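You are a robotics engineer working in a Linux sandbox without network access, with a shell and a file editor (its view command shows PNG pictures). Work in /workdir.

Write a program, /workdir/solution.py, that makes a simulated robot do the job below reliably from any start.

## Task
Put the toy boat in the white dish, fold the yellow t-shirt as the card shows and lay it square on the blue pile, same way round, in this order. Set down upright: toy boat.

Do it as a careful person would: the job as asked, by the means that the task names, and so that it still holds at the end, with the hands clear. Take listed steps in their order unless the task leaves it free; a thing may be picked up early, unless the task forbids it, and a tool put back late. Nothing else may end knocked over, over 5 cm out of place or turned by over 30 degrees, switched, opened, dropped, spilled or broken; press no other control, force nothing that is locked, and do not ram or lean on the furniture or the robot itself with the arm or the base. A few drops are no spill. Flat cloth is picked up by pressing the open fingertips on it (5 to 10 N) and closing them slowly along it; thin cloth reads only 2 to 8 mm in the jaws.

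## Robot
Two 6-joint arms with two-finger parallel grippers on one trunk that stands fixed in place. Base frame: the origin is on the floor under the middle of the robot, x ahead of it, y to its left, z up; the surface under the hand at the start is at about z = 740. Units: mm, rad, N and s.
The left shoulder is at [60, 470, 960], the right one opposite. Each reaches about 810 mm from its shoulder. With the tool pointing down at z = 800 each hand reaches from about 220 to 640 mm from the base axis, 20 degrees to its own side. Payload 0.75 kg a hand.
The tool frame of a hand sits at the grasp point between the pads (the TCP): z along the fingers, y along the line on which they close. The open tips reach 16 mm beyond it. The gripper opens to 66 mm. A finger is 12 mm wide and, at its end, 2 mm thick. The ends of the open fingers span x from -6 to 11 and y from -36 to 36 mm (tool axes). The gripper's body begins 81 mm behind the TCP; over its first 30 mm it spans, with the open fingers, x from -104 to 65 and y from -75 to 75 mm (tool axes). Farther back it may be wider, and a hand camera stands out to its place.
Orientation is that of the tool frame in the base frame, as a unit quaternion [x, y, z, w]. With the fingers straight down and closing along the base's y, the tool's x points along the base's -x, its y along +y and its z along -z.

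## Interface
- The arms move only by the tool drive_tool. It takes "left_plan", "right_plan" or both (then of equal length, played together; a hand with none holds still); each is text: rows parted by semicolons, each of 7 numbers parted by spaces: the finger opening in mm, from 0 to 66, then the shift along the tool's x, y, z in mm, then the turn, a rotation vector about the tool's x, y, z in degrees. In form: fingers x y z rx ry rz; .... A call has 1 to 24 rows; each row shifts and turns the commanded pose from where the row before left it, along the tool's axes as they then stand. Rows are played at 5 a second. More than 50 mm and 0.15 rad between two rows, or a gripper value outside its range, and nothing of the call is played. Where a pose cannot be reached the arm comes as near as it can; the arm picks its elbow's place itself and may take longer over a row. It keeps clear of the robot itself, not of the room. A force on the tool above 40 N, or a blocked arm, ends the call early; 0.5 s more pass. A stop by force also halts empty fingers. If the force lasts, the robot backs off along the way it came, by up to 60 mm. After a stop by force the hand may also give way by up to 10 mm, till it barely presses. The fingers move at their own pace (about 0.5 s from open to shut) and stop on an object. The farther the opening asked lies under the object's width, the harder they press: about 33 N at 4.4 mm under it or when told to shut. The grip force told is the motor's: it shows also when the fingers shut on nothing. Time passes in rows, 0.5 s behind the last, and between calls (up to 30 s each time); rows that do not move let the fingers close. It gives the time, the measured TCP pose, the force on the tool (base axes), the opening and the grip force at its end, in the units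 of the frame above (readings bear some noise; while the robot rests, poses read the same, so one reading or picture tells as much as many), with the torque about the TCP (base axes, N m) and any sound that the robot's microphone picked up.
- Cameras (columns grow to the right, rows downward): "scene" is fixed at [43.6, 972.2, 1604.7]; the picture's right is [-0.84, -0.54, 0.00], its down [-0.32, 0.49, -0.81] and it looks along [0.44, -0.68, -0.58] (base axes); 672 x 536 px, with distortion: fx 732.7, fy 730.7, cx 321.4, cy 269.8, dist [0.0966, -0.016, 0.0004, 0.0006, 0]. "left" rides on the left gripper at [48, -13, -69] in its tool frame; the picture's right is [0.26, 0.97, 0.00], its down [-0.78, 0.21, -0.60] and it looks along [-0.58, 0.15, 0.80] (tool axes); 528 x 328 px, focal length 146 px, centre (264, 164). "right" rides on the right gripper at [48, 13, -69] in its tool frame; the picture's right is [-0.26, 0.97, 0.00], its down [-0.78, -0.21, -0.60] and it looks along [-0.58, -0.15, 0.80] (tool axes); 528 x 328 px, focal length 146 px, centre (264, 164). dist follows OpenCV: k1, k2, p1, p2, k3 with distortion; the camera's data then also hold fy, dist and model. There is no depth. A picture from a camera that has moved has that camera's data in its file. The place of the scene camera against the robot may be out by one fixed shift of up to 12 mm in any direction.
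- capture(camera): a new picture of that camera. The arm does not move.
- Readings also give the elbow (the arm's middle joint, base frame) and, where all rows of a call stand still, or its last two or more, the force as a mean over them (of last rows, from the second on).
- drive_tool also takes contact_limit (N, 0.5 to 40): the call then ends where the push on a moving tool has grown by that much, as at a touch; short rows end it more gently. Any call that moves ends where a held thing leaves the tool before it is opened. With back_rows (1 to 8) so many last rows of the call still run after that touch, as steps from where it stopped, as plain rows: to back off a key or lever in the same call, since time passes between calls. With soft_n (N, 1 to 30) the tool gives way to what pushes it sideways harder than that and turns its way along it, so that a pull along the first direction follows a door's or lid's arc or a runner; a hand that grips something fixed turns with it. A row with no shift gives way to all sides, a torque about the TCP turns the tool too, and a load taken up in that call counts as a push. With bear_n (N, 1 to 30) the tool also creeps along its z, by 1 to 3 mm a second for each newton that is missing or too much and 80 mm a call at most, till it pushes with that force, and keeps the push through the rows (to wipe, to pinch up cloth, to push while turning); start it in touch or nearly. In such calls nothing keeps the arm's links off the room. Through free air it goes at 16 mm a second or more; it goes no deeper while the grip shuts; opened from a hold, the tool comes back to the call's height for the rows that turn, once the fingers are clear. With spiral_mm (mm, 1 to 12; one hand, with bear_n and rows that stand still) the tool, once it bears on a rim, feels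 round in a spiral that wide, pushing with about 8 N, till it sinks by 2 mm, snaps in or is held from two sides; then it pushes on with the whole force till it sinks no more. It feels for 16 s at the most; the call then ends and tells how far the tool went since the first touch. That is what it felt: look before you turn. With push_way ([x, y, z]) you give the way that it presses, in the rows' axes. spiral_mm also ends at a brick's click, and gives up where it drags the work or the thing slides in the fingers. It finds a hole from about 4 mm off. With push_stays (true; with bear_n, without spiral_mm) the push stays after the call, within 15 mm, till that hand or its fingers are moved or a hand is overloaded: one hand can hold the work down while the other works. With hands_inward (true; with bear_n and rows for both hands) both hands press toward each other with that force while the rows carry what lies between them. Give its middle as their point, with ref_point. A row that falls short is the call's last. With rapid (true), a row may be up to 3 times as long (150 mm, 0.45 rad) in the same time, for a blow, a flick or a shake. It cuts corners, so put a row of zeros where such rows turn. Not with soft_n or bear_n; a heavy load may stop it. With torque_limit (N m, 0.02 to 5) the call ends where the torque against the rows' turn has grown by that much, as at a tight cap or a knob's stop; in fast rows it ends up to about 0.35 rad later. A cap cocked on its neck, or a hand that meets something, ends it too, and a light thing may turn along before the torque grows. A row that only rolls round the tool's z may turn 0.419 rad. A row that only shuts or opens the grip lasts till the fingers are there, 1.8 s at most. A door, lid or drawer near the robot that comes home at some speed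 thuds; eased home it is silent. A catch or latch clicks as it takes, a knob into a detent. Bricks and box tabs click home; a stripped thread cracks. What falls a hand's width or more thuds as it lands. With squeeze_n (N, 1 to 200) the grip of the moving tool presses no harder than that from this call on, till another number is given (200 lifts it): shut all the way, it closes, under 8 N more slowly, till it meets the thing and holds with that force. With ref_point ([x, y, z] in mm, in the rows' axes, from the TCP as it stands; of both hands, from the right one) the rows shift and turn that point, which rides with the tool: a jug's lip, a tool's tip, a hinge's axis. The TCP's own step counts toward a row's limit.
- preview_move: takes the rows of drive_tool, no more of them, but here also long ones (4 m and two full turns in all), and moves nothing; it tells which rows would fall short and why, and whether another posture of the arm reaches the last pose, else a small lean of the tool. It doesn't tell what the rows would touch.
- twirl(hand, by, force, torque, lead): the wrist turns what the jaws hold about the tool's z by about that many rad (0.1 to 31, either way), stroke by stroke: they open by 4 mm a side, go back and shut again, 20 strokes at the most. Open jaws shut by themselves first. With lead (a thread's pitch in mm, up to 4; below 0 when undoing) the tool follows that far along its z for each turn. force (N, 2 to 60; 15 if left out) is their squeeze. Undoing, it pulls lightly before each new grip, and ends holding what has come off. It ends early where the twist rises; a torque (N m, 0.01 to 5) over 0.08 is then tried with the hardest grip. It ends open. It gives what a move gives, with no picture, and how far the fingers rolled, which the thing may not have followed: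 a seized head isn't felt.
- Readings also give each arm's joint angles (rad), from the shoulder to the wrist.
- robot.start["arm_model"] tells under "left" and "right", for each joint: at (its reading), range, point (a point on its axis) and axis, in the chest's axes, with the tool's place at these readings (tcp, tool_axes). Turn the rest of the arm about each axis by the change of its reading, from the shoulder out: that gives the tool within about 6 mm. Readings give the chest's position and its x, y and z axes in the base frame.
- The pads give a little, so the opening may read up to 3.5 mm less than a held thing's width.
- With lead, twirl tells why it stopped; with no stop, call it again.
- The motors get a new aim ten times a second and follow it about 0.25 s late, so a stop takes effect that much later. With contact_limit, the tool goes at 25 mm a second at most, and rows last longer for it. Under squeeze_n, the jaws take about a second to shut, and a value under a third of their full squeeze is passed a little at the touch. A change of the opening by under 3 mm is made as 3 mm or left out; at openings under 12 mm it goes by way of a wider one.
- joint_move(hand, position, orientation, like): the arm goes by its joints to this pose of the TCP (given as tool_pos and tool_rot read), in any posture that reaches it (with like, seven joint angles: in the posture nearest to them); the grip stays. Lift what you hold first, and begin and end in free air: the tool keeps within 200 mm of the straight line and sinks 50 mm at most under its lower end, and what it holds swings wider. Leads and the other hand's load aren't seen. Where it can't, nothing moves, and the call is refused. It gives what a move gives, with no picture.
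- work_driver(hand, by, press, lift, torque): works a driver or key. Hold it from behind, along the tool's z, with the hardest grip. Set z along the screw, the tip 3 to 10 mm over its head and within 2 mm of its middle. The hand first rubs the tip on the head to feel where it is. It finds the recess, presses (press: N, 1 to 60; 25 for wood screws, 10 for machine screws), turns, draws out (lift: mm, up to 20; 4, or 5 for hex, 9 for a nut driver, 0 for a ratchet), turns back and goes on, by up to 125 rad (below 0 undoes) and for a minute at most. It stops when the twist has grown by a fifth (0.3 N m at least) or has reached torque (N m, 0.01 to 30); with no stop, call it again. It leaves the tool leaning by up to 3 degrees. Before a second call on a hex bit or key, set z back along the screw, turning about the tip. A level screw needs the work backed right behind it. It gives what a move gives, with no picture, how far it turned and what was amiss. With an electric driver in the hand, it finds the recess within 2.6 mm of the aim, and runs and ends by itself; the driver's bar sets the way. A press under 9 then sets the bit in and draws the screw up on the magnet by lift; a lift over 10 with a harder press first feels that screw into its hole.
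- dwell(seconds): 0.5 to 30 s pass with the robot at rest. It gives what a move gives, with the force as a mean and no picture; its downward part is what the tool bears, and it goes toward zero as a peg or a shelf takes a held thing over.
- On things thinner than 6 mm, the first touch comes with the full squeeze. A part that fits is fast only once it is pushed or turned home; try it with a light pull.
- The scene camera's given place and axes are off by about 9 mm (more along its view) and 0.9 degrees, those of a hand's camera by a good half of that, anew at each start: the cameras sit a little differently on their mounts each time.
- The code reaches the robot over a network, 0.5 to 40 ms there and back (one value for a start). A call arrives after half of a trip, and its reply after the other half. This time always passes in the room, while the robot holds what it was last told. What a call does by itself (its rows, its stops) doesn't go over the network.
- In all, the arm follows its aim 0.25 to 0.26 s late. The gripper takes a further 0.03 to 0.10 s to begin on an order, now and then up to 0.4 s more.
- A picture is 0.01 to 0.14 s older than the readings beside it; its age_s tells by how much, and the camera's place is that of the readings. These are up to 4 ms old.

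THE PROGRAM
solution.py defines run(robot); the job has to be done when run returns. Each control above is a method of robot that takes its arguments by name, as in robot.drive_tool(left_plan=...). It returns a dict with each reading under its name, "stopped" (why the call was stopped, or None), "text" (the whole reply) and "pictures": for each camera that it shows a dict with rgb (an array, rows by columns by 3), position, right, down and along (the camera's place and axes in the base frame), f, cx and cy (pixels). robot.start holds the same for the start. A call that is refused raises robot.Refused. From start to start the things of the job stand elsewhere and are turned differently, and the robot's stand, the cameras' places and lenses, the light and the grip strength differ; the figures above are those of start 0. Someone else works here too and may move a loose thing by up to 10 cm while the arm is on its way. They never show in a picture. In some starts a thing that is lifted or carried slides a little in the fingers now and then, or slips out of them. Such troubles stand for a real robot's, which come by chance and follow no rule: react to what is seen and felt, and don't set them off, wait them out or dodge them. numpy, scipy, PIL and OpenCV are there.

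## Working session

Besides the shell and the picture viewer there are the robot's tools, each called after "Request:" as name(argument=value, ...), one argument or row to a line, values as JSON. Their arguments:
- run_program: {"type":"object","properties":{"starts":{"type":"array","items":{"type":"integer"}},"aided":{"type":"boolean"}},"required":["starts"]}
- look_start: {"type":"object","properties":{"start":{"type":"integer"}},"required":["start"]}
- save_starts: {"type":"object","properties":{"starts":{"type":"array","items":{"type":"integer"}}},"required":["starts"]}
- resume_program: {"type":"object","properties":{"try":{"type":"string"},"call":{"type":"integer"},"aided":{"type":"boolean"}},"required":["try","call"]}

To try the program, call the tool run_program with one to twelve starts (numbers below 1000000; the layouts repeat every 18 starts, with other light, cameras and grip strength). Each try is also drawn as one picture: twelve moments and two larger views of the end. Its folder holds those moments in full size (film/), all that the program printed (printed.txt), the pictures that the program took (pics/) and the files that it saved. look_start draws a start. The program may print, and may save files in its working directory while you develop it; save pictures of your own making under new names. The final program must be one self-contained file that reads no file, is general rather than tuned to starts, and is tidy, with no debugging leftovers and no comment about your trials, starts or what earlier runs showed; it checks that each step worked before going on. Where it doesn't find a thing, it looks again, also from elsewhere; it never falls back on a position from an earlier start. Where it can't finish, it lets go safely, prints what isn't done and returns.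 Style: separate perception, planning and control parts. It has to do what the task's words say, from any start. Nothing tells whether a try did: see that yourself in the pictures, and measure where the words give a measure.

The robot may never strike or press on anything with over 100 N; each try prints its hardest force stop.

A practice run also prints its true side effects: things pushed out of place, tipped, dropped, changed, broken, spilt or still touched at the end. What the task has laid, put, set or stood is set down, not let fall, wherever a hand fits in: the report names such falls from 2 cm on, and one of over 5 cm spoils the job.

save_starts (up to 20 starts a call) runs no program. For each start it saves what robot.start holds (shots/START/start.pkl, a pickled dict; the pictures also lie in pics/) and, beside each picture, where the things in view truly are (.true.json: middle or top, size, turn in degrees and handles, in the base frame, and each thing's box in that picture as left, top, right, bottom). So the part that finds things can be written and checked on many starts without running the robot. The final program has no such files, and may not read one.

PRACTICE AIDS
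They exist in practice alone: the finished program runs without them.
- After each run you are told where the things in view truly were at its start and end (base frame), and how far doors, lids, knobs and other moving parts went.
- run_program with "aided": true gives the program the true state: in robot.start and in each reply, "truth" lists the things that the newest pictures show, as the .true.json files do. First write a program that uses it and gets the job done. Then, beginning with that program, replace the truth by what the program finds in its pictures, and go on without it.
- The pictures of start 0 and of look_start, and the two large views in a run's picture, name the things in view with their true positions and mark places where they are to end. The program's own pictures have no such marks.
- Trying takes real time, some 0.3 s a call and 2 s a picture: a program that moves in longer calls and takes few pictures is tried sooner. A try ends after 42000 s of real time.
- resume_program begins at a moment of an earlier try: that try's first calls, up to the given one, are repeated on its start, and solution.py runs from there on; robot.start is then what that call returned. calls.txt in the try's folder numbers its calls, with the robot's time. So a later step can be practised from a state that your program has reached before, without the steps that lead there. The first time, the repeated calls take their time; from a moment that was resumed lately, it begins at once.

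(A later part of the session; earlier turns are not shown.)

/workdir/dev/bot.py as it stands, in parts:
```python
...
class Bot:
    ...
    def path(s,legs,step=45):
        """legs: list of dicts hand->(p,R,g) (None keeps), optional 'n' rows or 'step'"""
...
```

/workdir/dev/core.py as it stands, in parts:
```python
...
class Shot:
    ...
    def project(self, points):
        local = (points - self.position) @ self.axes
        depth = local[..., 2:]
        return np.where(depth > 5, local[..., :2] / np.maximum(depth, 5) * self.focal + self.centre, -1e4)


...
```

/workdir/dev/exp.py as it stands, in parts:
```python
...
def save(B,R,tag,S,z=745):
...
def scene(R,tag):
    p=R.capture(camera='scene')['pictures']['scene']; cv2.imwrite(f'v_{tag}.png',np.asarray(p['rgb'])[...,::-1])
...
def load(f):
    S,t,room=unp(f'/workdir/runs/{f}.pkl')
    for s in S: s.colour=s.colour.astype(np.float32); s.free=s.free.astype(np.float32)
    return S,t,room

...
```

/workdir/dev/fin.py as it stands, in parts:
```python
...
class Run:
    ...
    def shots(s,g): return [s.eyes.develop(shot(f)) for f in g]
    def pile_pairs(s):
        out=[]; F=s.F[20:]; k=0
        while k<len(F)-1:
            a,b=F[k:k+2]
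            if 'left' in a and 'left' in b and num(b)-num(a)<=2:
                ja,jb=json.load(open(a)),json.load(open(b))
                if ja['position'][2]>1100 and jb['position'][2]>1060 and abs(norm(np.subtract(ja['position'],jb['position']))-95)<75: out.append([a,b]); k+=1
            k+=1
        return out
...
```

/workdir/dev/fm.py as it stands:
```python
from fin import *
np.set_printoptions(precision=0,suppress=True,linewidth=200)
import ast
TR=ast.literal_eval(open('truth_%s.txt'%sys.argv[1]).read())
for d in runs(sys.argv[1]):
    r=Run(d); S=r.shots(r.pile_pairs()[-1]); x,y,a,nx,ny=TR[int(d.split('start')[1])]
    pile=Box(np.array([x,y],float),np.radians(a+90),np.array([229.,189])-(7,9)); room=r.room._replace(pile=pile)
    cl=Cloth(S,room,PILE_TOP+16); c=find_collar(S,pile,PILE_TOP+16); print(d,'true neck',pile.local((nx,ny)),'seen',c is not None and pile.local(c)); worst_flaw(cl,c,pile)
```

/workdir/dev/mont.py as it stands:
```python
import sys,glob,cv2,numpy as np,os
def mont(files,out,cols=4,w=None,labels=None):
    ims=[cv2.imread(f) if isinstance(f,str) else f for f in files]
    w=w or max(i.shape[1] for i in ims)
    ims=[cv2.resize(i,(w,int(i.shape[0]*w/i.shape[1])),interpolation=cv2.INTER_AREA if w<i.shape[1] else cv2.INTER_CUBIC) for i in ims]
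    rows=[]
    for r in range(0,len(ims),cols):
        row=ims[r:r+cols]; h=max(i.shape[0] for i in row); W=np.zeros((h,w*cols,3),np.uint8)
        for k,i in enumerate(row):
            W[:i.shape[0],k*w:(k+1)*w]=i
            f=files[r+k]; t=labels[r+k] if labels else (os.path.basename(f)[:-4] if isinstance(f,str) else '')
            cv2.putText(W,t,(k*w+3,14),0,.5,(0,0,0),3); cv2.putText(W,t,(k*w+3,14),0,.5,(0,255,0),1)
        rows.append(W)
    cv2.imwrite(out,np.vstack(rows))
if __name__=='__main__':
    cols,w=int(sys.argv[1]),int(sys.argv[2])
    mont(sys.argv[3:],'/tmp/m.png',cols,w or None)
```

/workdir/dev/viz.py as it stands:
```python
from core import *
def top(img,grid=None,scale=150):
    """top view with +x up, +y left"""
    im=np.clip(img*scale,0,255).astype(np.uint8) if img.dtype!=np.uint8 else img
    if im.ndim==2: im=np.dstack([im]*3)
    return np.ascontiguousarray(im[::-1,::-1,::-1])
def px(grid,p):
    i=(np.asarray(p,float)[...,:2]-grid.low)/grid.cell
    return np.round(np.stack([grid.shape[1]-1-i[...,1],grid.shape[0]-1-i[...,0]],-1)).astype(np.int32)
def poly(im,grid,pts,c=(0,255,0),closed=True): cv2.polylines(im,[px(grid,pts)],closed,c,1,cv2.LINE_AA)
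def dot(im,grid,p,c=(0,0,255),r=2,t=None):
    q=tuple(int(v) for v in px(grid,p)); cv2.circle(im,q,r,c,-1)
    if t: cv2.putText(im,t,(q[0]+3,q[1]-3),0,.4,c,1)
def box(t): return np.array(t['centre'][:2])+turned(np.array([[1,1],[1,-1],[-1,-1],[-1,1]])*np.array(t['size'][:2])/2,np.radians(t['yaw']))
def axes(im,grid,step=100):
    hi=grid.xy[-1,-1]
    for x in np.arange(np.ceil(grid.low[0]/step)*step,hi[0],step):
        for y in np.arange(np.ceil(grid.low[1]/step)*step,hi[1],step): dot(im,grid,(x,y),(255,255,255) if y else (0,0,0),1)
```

View /tmp/s.png

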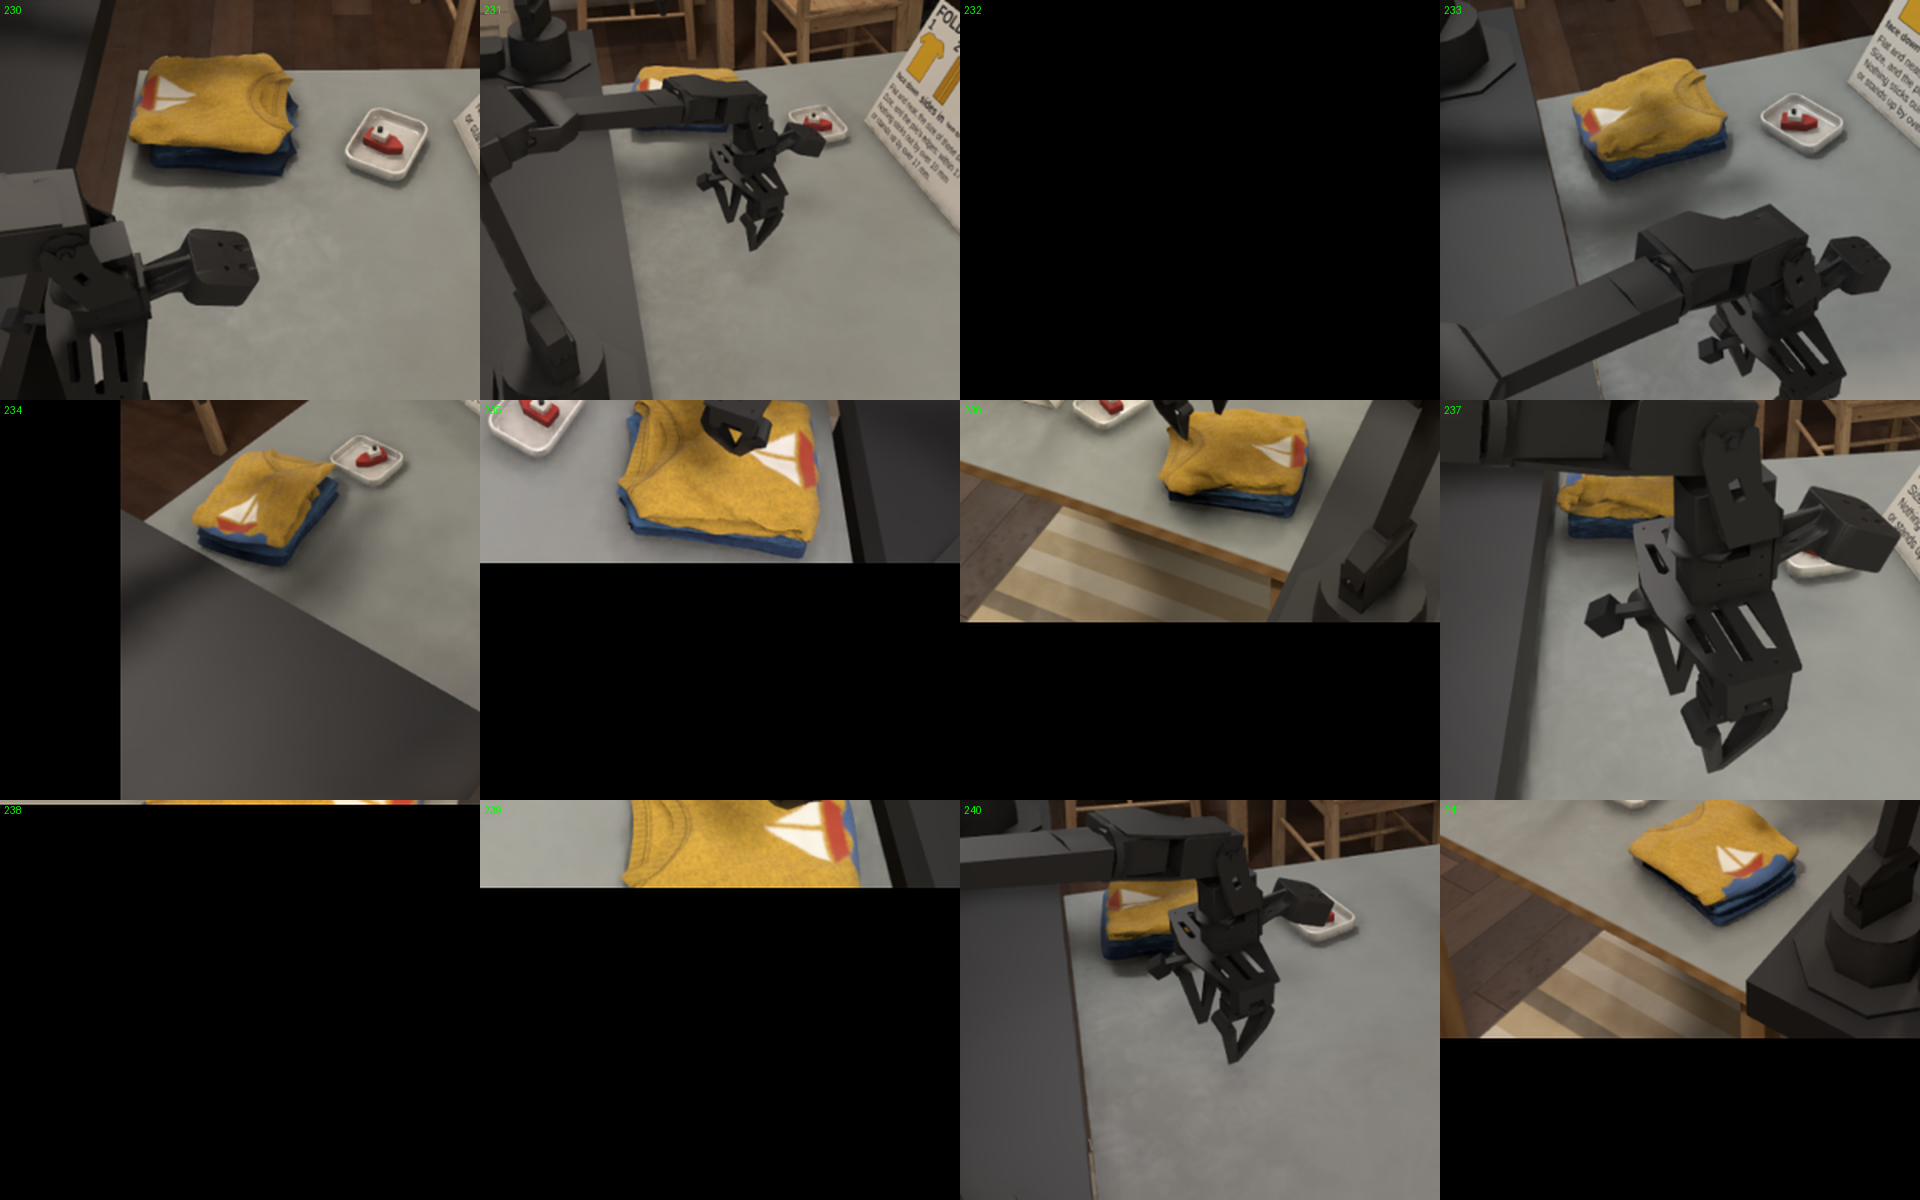

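```bash
cd /workdir/dev; python3 - <<'E'
from PIL import Image, ImageDraw
import glob,json,numpy as np,cv2
mid={230:(356,167),231:(341,345),232:(321,280),233:(338,295),234:(354,269),235:(323,284),236:(345,196),237:(303,266),238:(528,152),239:(329,311),240:(347,193),241:(403,369)}
M=Image.new('RGB',(4*480,3*400))
for k,(s,c) in enumerate(mid.items()):
    d=f'/workdir/runs/045_start{s}'
    f=sorted(glob.glob(d+'/film/*.png'))[-1]
    jf=sorted(glob.glob(d+'/pics/*scene.json'))[-1]; j=json.load(open(jf)); w,h=Image.open(jf[:-4]+'png').size
    p=np.array([c[0]+40,c[1]-10,780.])-j['position']; z=p@j['along']; u=j['cx']+j['f']*(p@j['right'])/z; v=j['cy']+j['f']*(p@j['down'])/z
    I=Image.open(f).convert('RGB'); sc=min(I.size[0]/w,I.size[1]/h); u=(u-w/2)*sc+I.size[0]/2; v=min((v-h/2)*sc+I.size[1]/2,I.size[1]-100)
    im=I.crop((int(u-120),int(v-100),int(u+120),int(v+100))).resize((480,400),Image.LANCZOS)
    ImageDraw.Draw(im).text((4,4),str(s),fill=(0,255,0)); M.paste(im,(k%4*480,k//4*400))
M.save('/tmp/s.png')
E
cat > t93.py <<'E'
from fin import *
np.set_printoptions(precision=0,suppress=True,linewidth=200)
r=Run('045_start231')
for f in r.F[-10:]: print(os.path.basename(f),np.array(json.load(open(f))['position']))
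E
python3 t93.py
```

```text
264_left.json [ 256.  285. 1168.]
266_left.json [ 348.  262. 1166.]
269_left.json [ 348.  262. 1166.]
271_left.json [ 348.  262. 1166.]
273_right.json [ 280. -369. 1063.]
275_right.json [ 280. -369. 1064.]
282_left.json [ 274.  346. 1165.]
285_left.json [ 364.  323. 1167.]
287_left.json [ 531.  234. 1027.]
289_left.json [551. 225. 958.]
```

View /tmp/s.png

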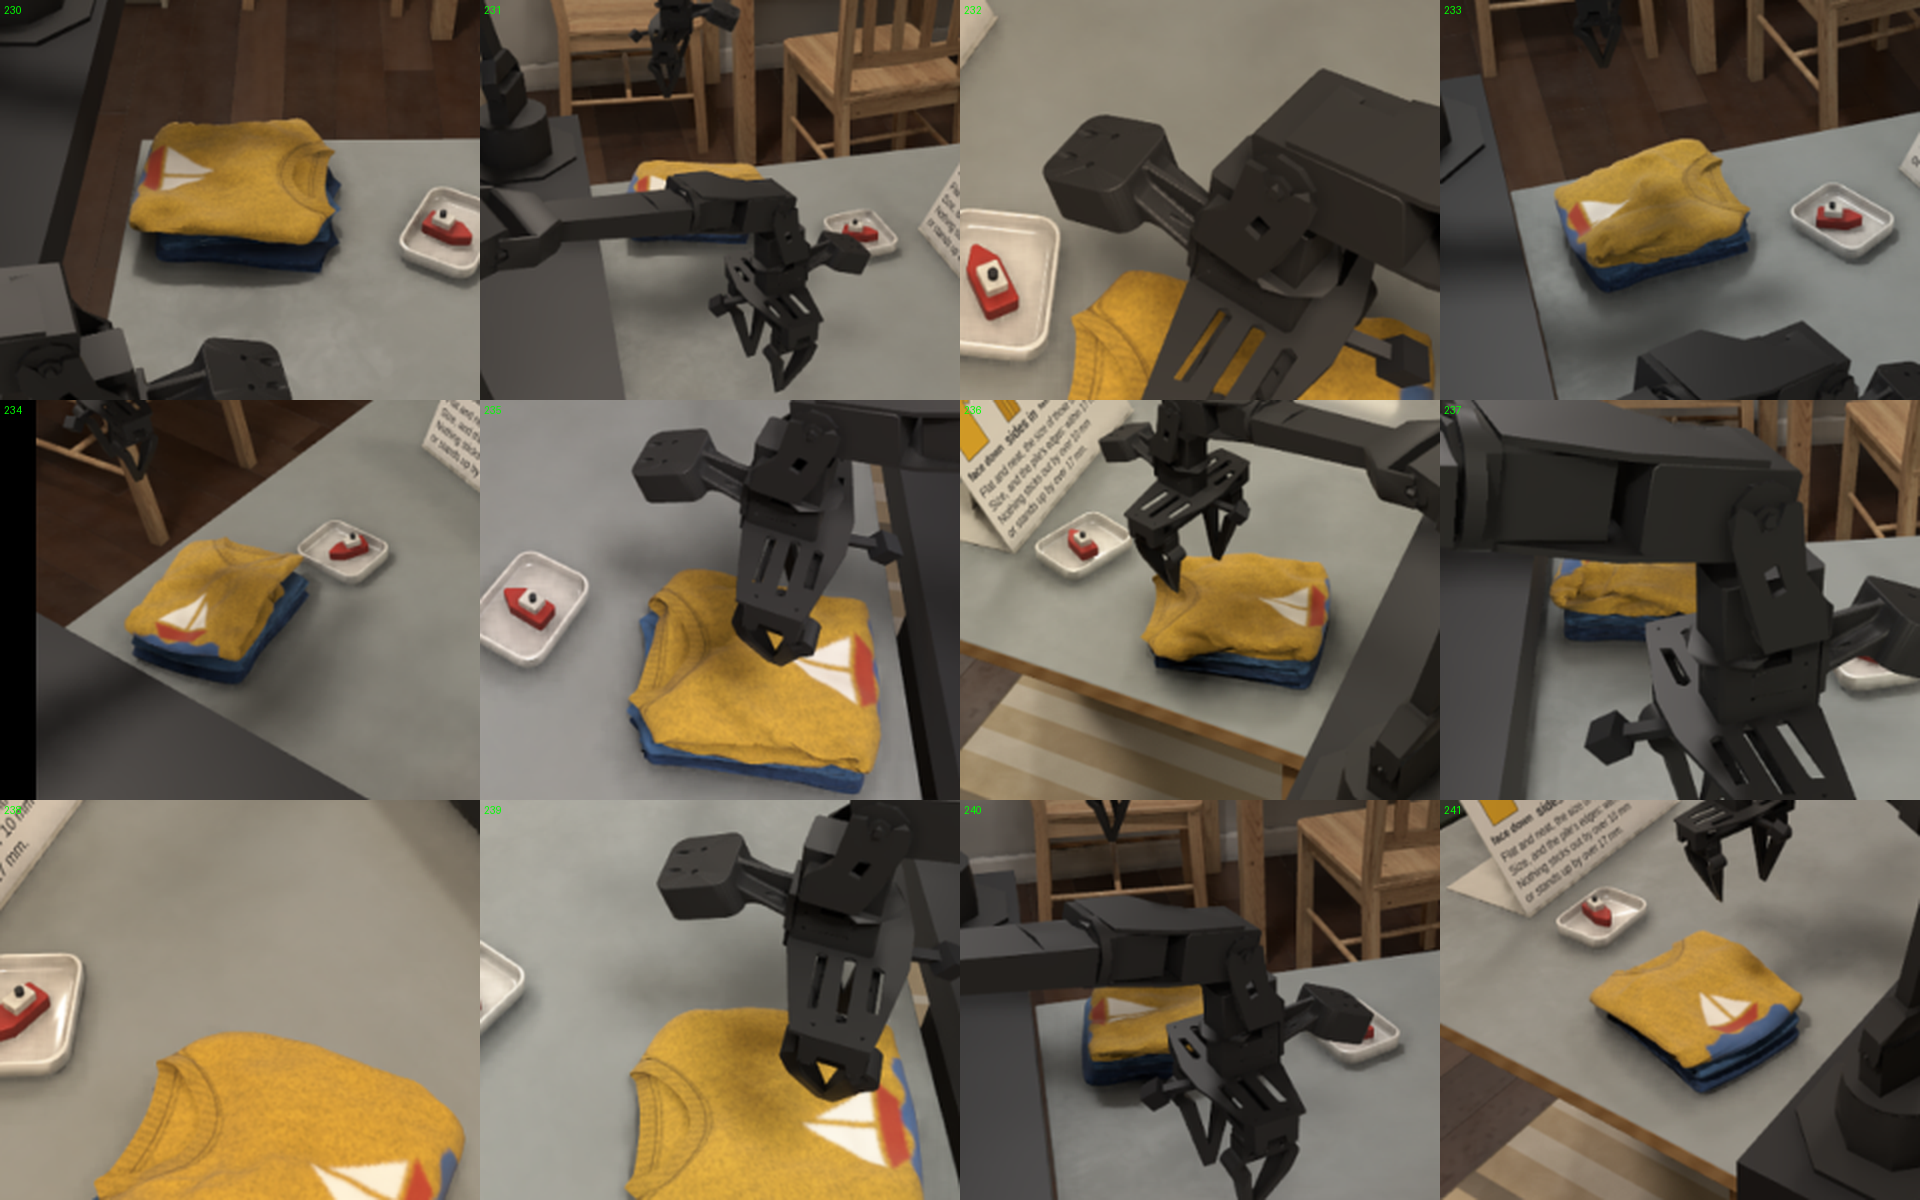

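```bash
cd /workdir/dev; sed -i "s/if 'left' in a and 'left' in b and num(b)-num(a)<=2/if 'left' in a and 'left' in b and num(b)-num(a)<=3/" fin.py; timeout 500 python3 fm.py 045 | grep -A1 "231\|232"; cat > t93.py <<'E'
from fin import *
from PIL import Image,ImageDraw
np.set_printoptions(precision=0,suppress=True,linewidth=200)
r=Run('045_start232'); M=Image.new('RGB',(3*660,3*410))
F=[f for f in r.F if 'left' in f][-8:]
for k,f in enumerate(F):
    s=r.shots([f])[0]; print(os.path.basename(f),s.position)
    im=Image.open(f[:-4]+'png').convert('RGB').resize((660,410),Image.LANCZOS); d=ImageDraw.Draw(im); d.text((4,4),os.path.basename(f),fill=(0,255,0))
    if k>=4:
        u,v=s.project(np.array([[390,382,756.]]))[0]*1.25; d.ellipse((u-3,v-3,u+3,v+3),outline=(255,0,0))
    M.paste(im,(k%3*660,k//3*410))
I=Image.open('/workdir/runs/045_start232/film.png'); M.paste(I.crop((640,600,1280,1000)),(1320,820))
M.save('/tmp/s.png')
E
python3 t93.py
```

```text
045_start231 true neck [114.  -1.] seen [95. -2.]
  size [-2. -7.] edges [-0. -7. -7.  4.] sides -9.257176 -0.020412302 neck [97. -6.] [28. 28.  4. 32. 20.]
045_start232 true neck [108.   6.] seen [79.  9.]
  size [11. 17.] edges [ 14. -11.   3.  22.] sides -3.1938162 15.8808155 neck [92.  5.] [68. 90.  9. 45. 14.]
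574_left.json [ 273.  182. 1160.]
576_left.json [ 365.  197. 1164.]
578_left.json [ 365.  197. 1164.]
580_left.json [ 366.  197. 1164.]
592_left.json [ 263.  255. 1163.]
594_left.json [ 353.  267. 1168.]
596_left.json [ 502.  221. 1039.]
598_left.json [518. 213. 974.]
```

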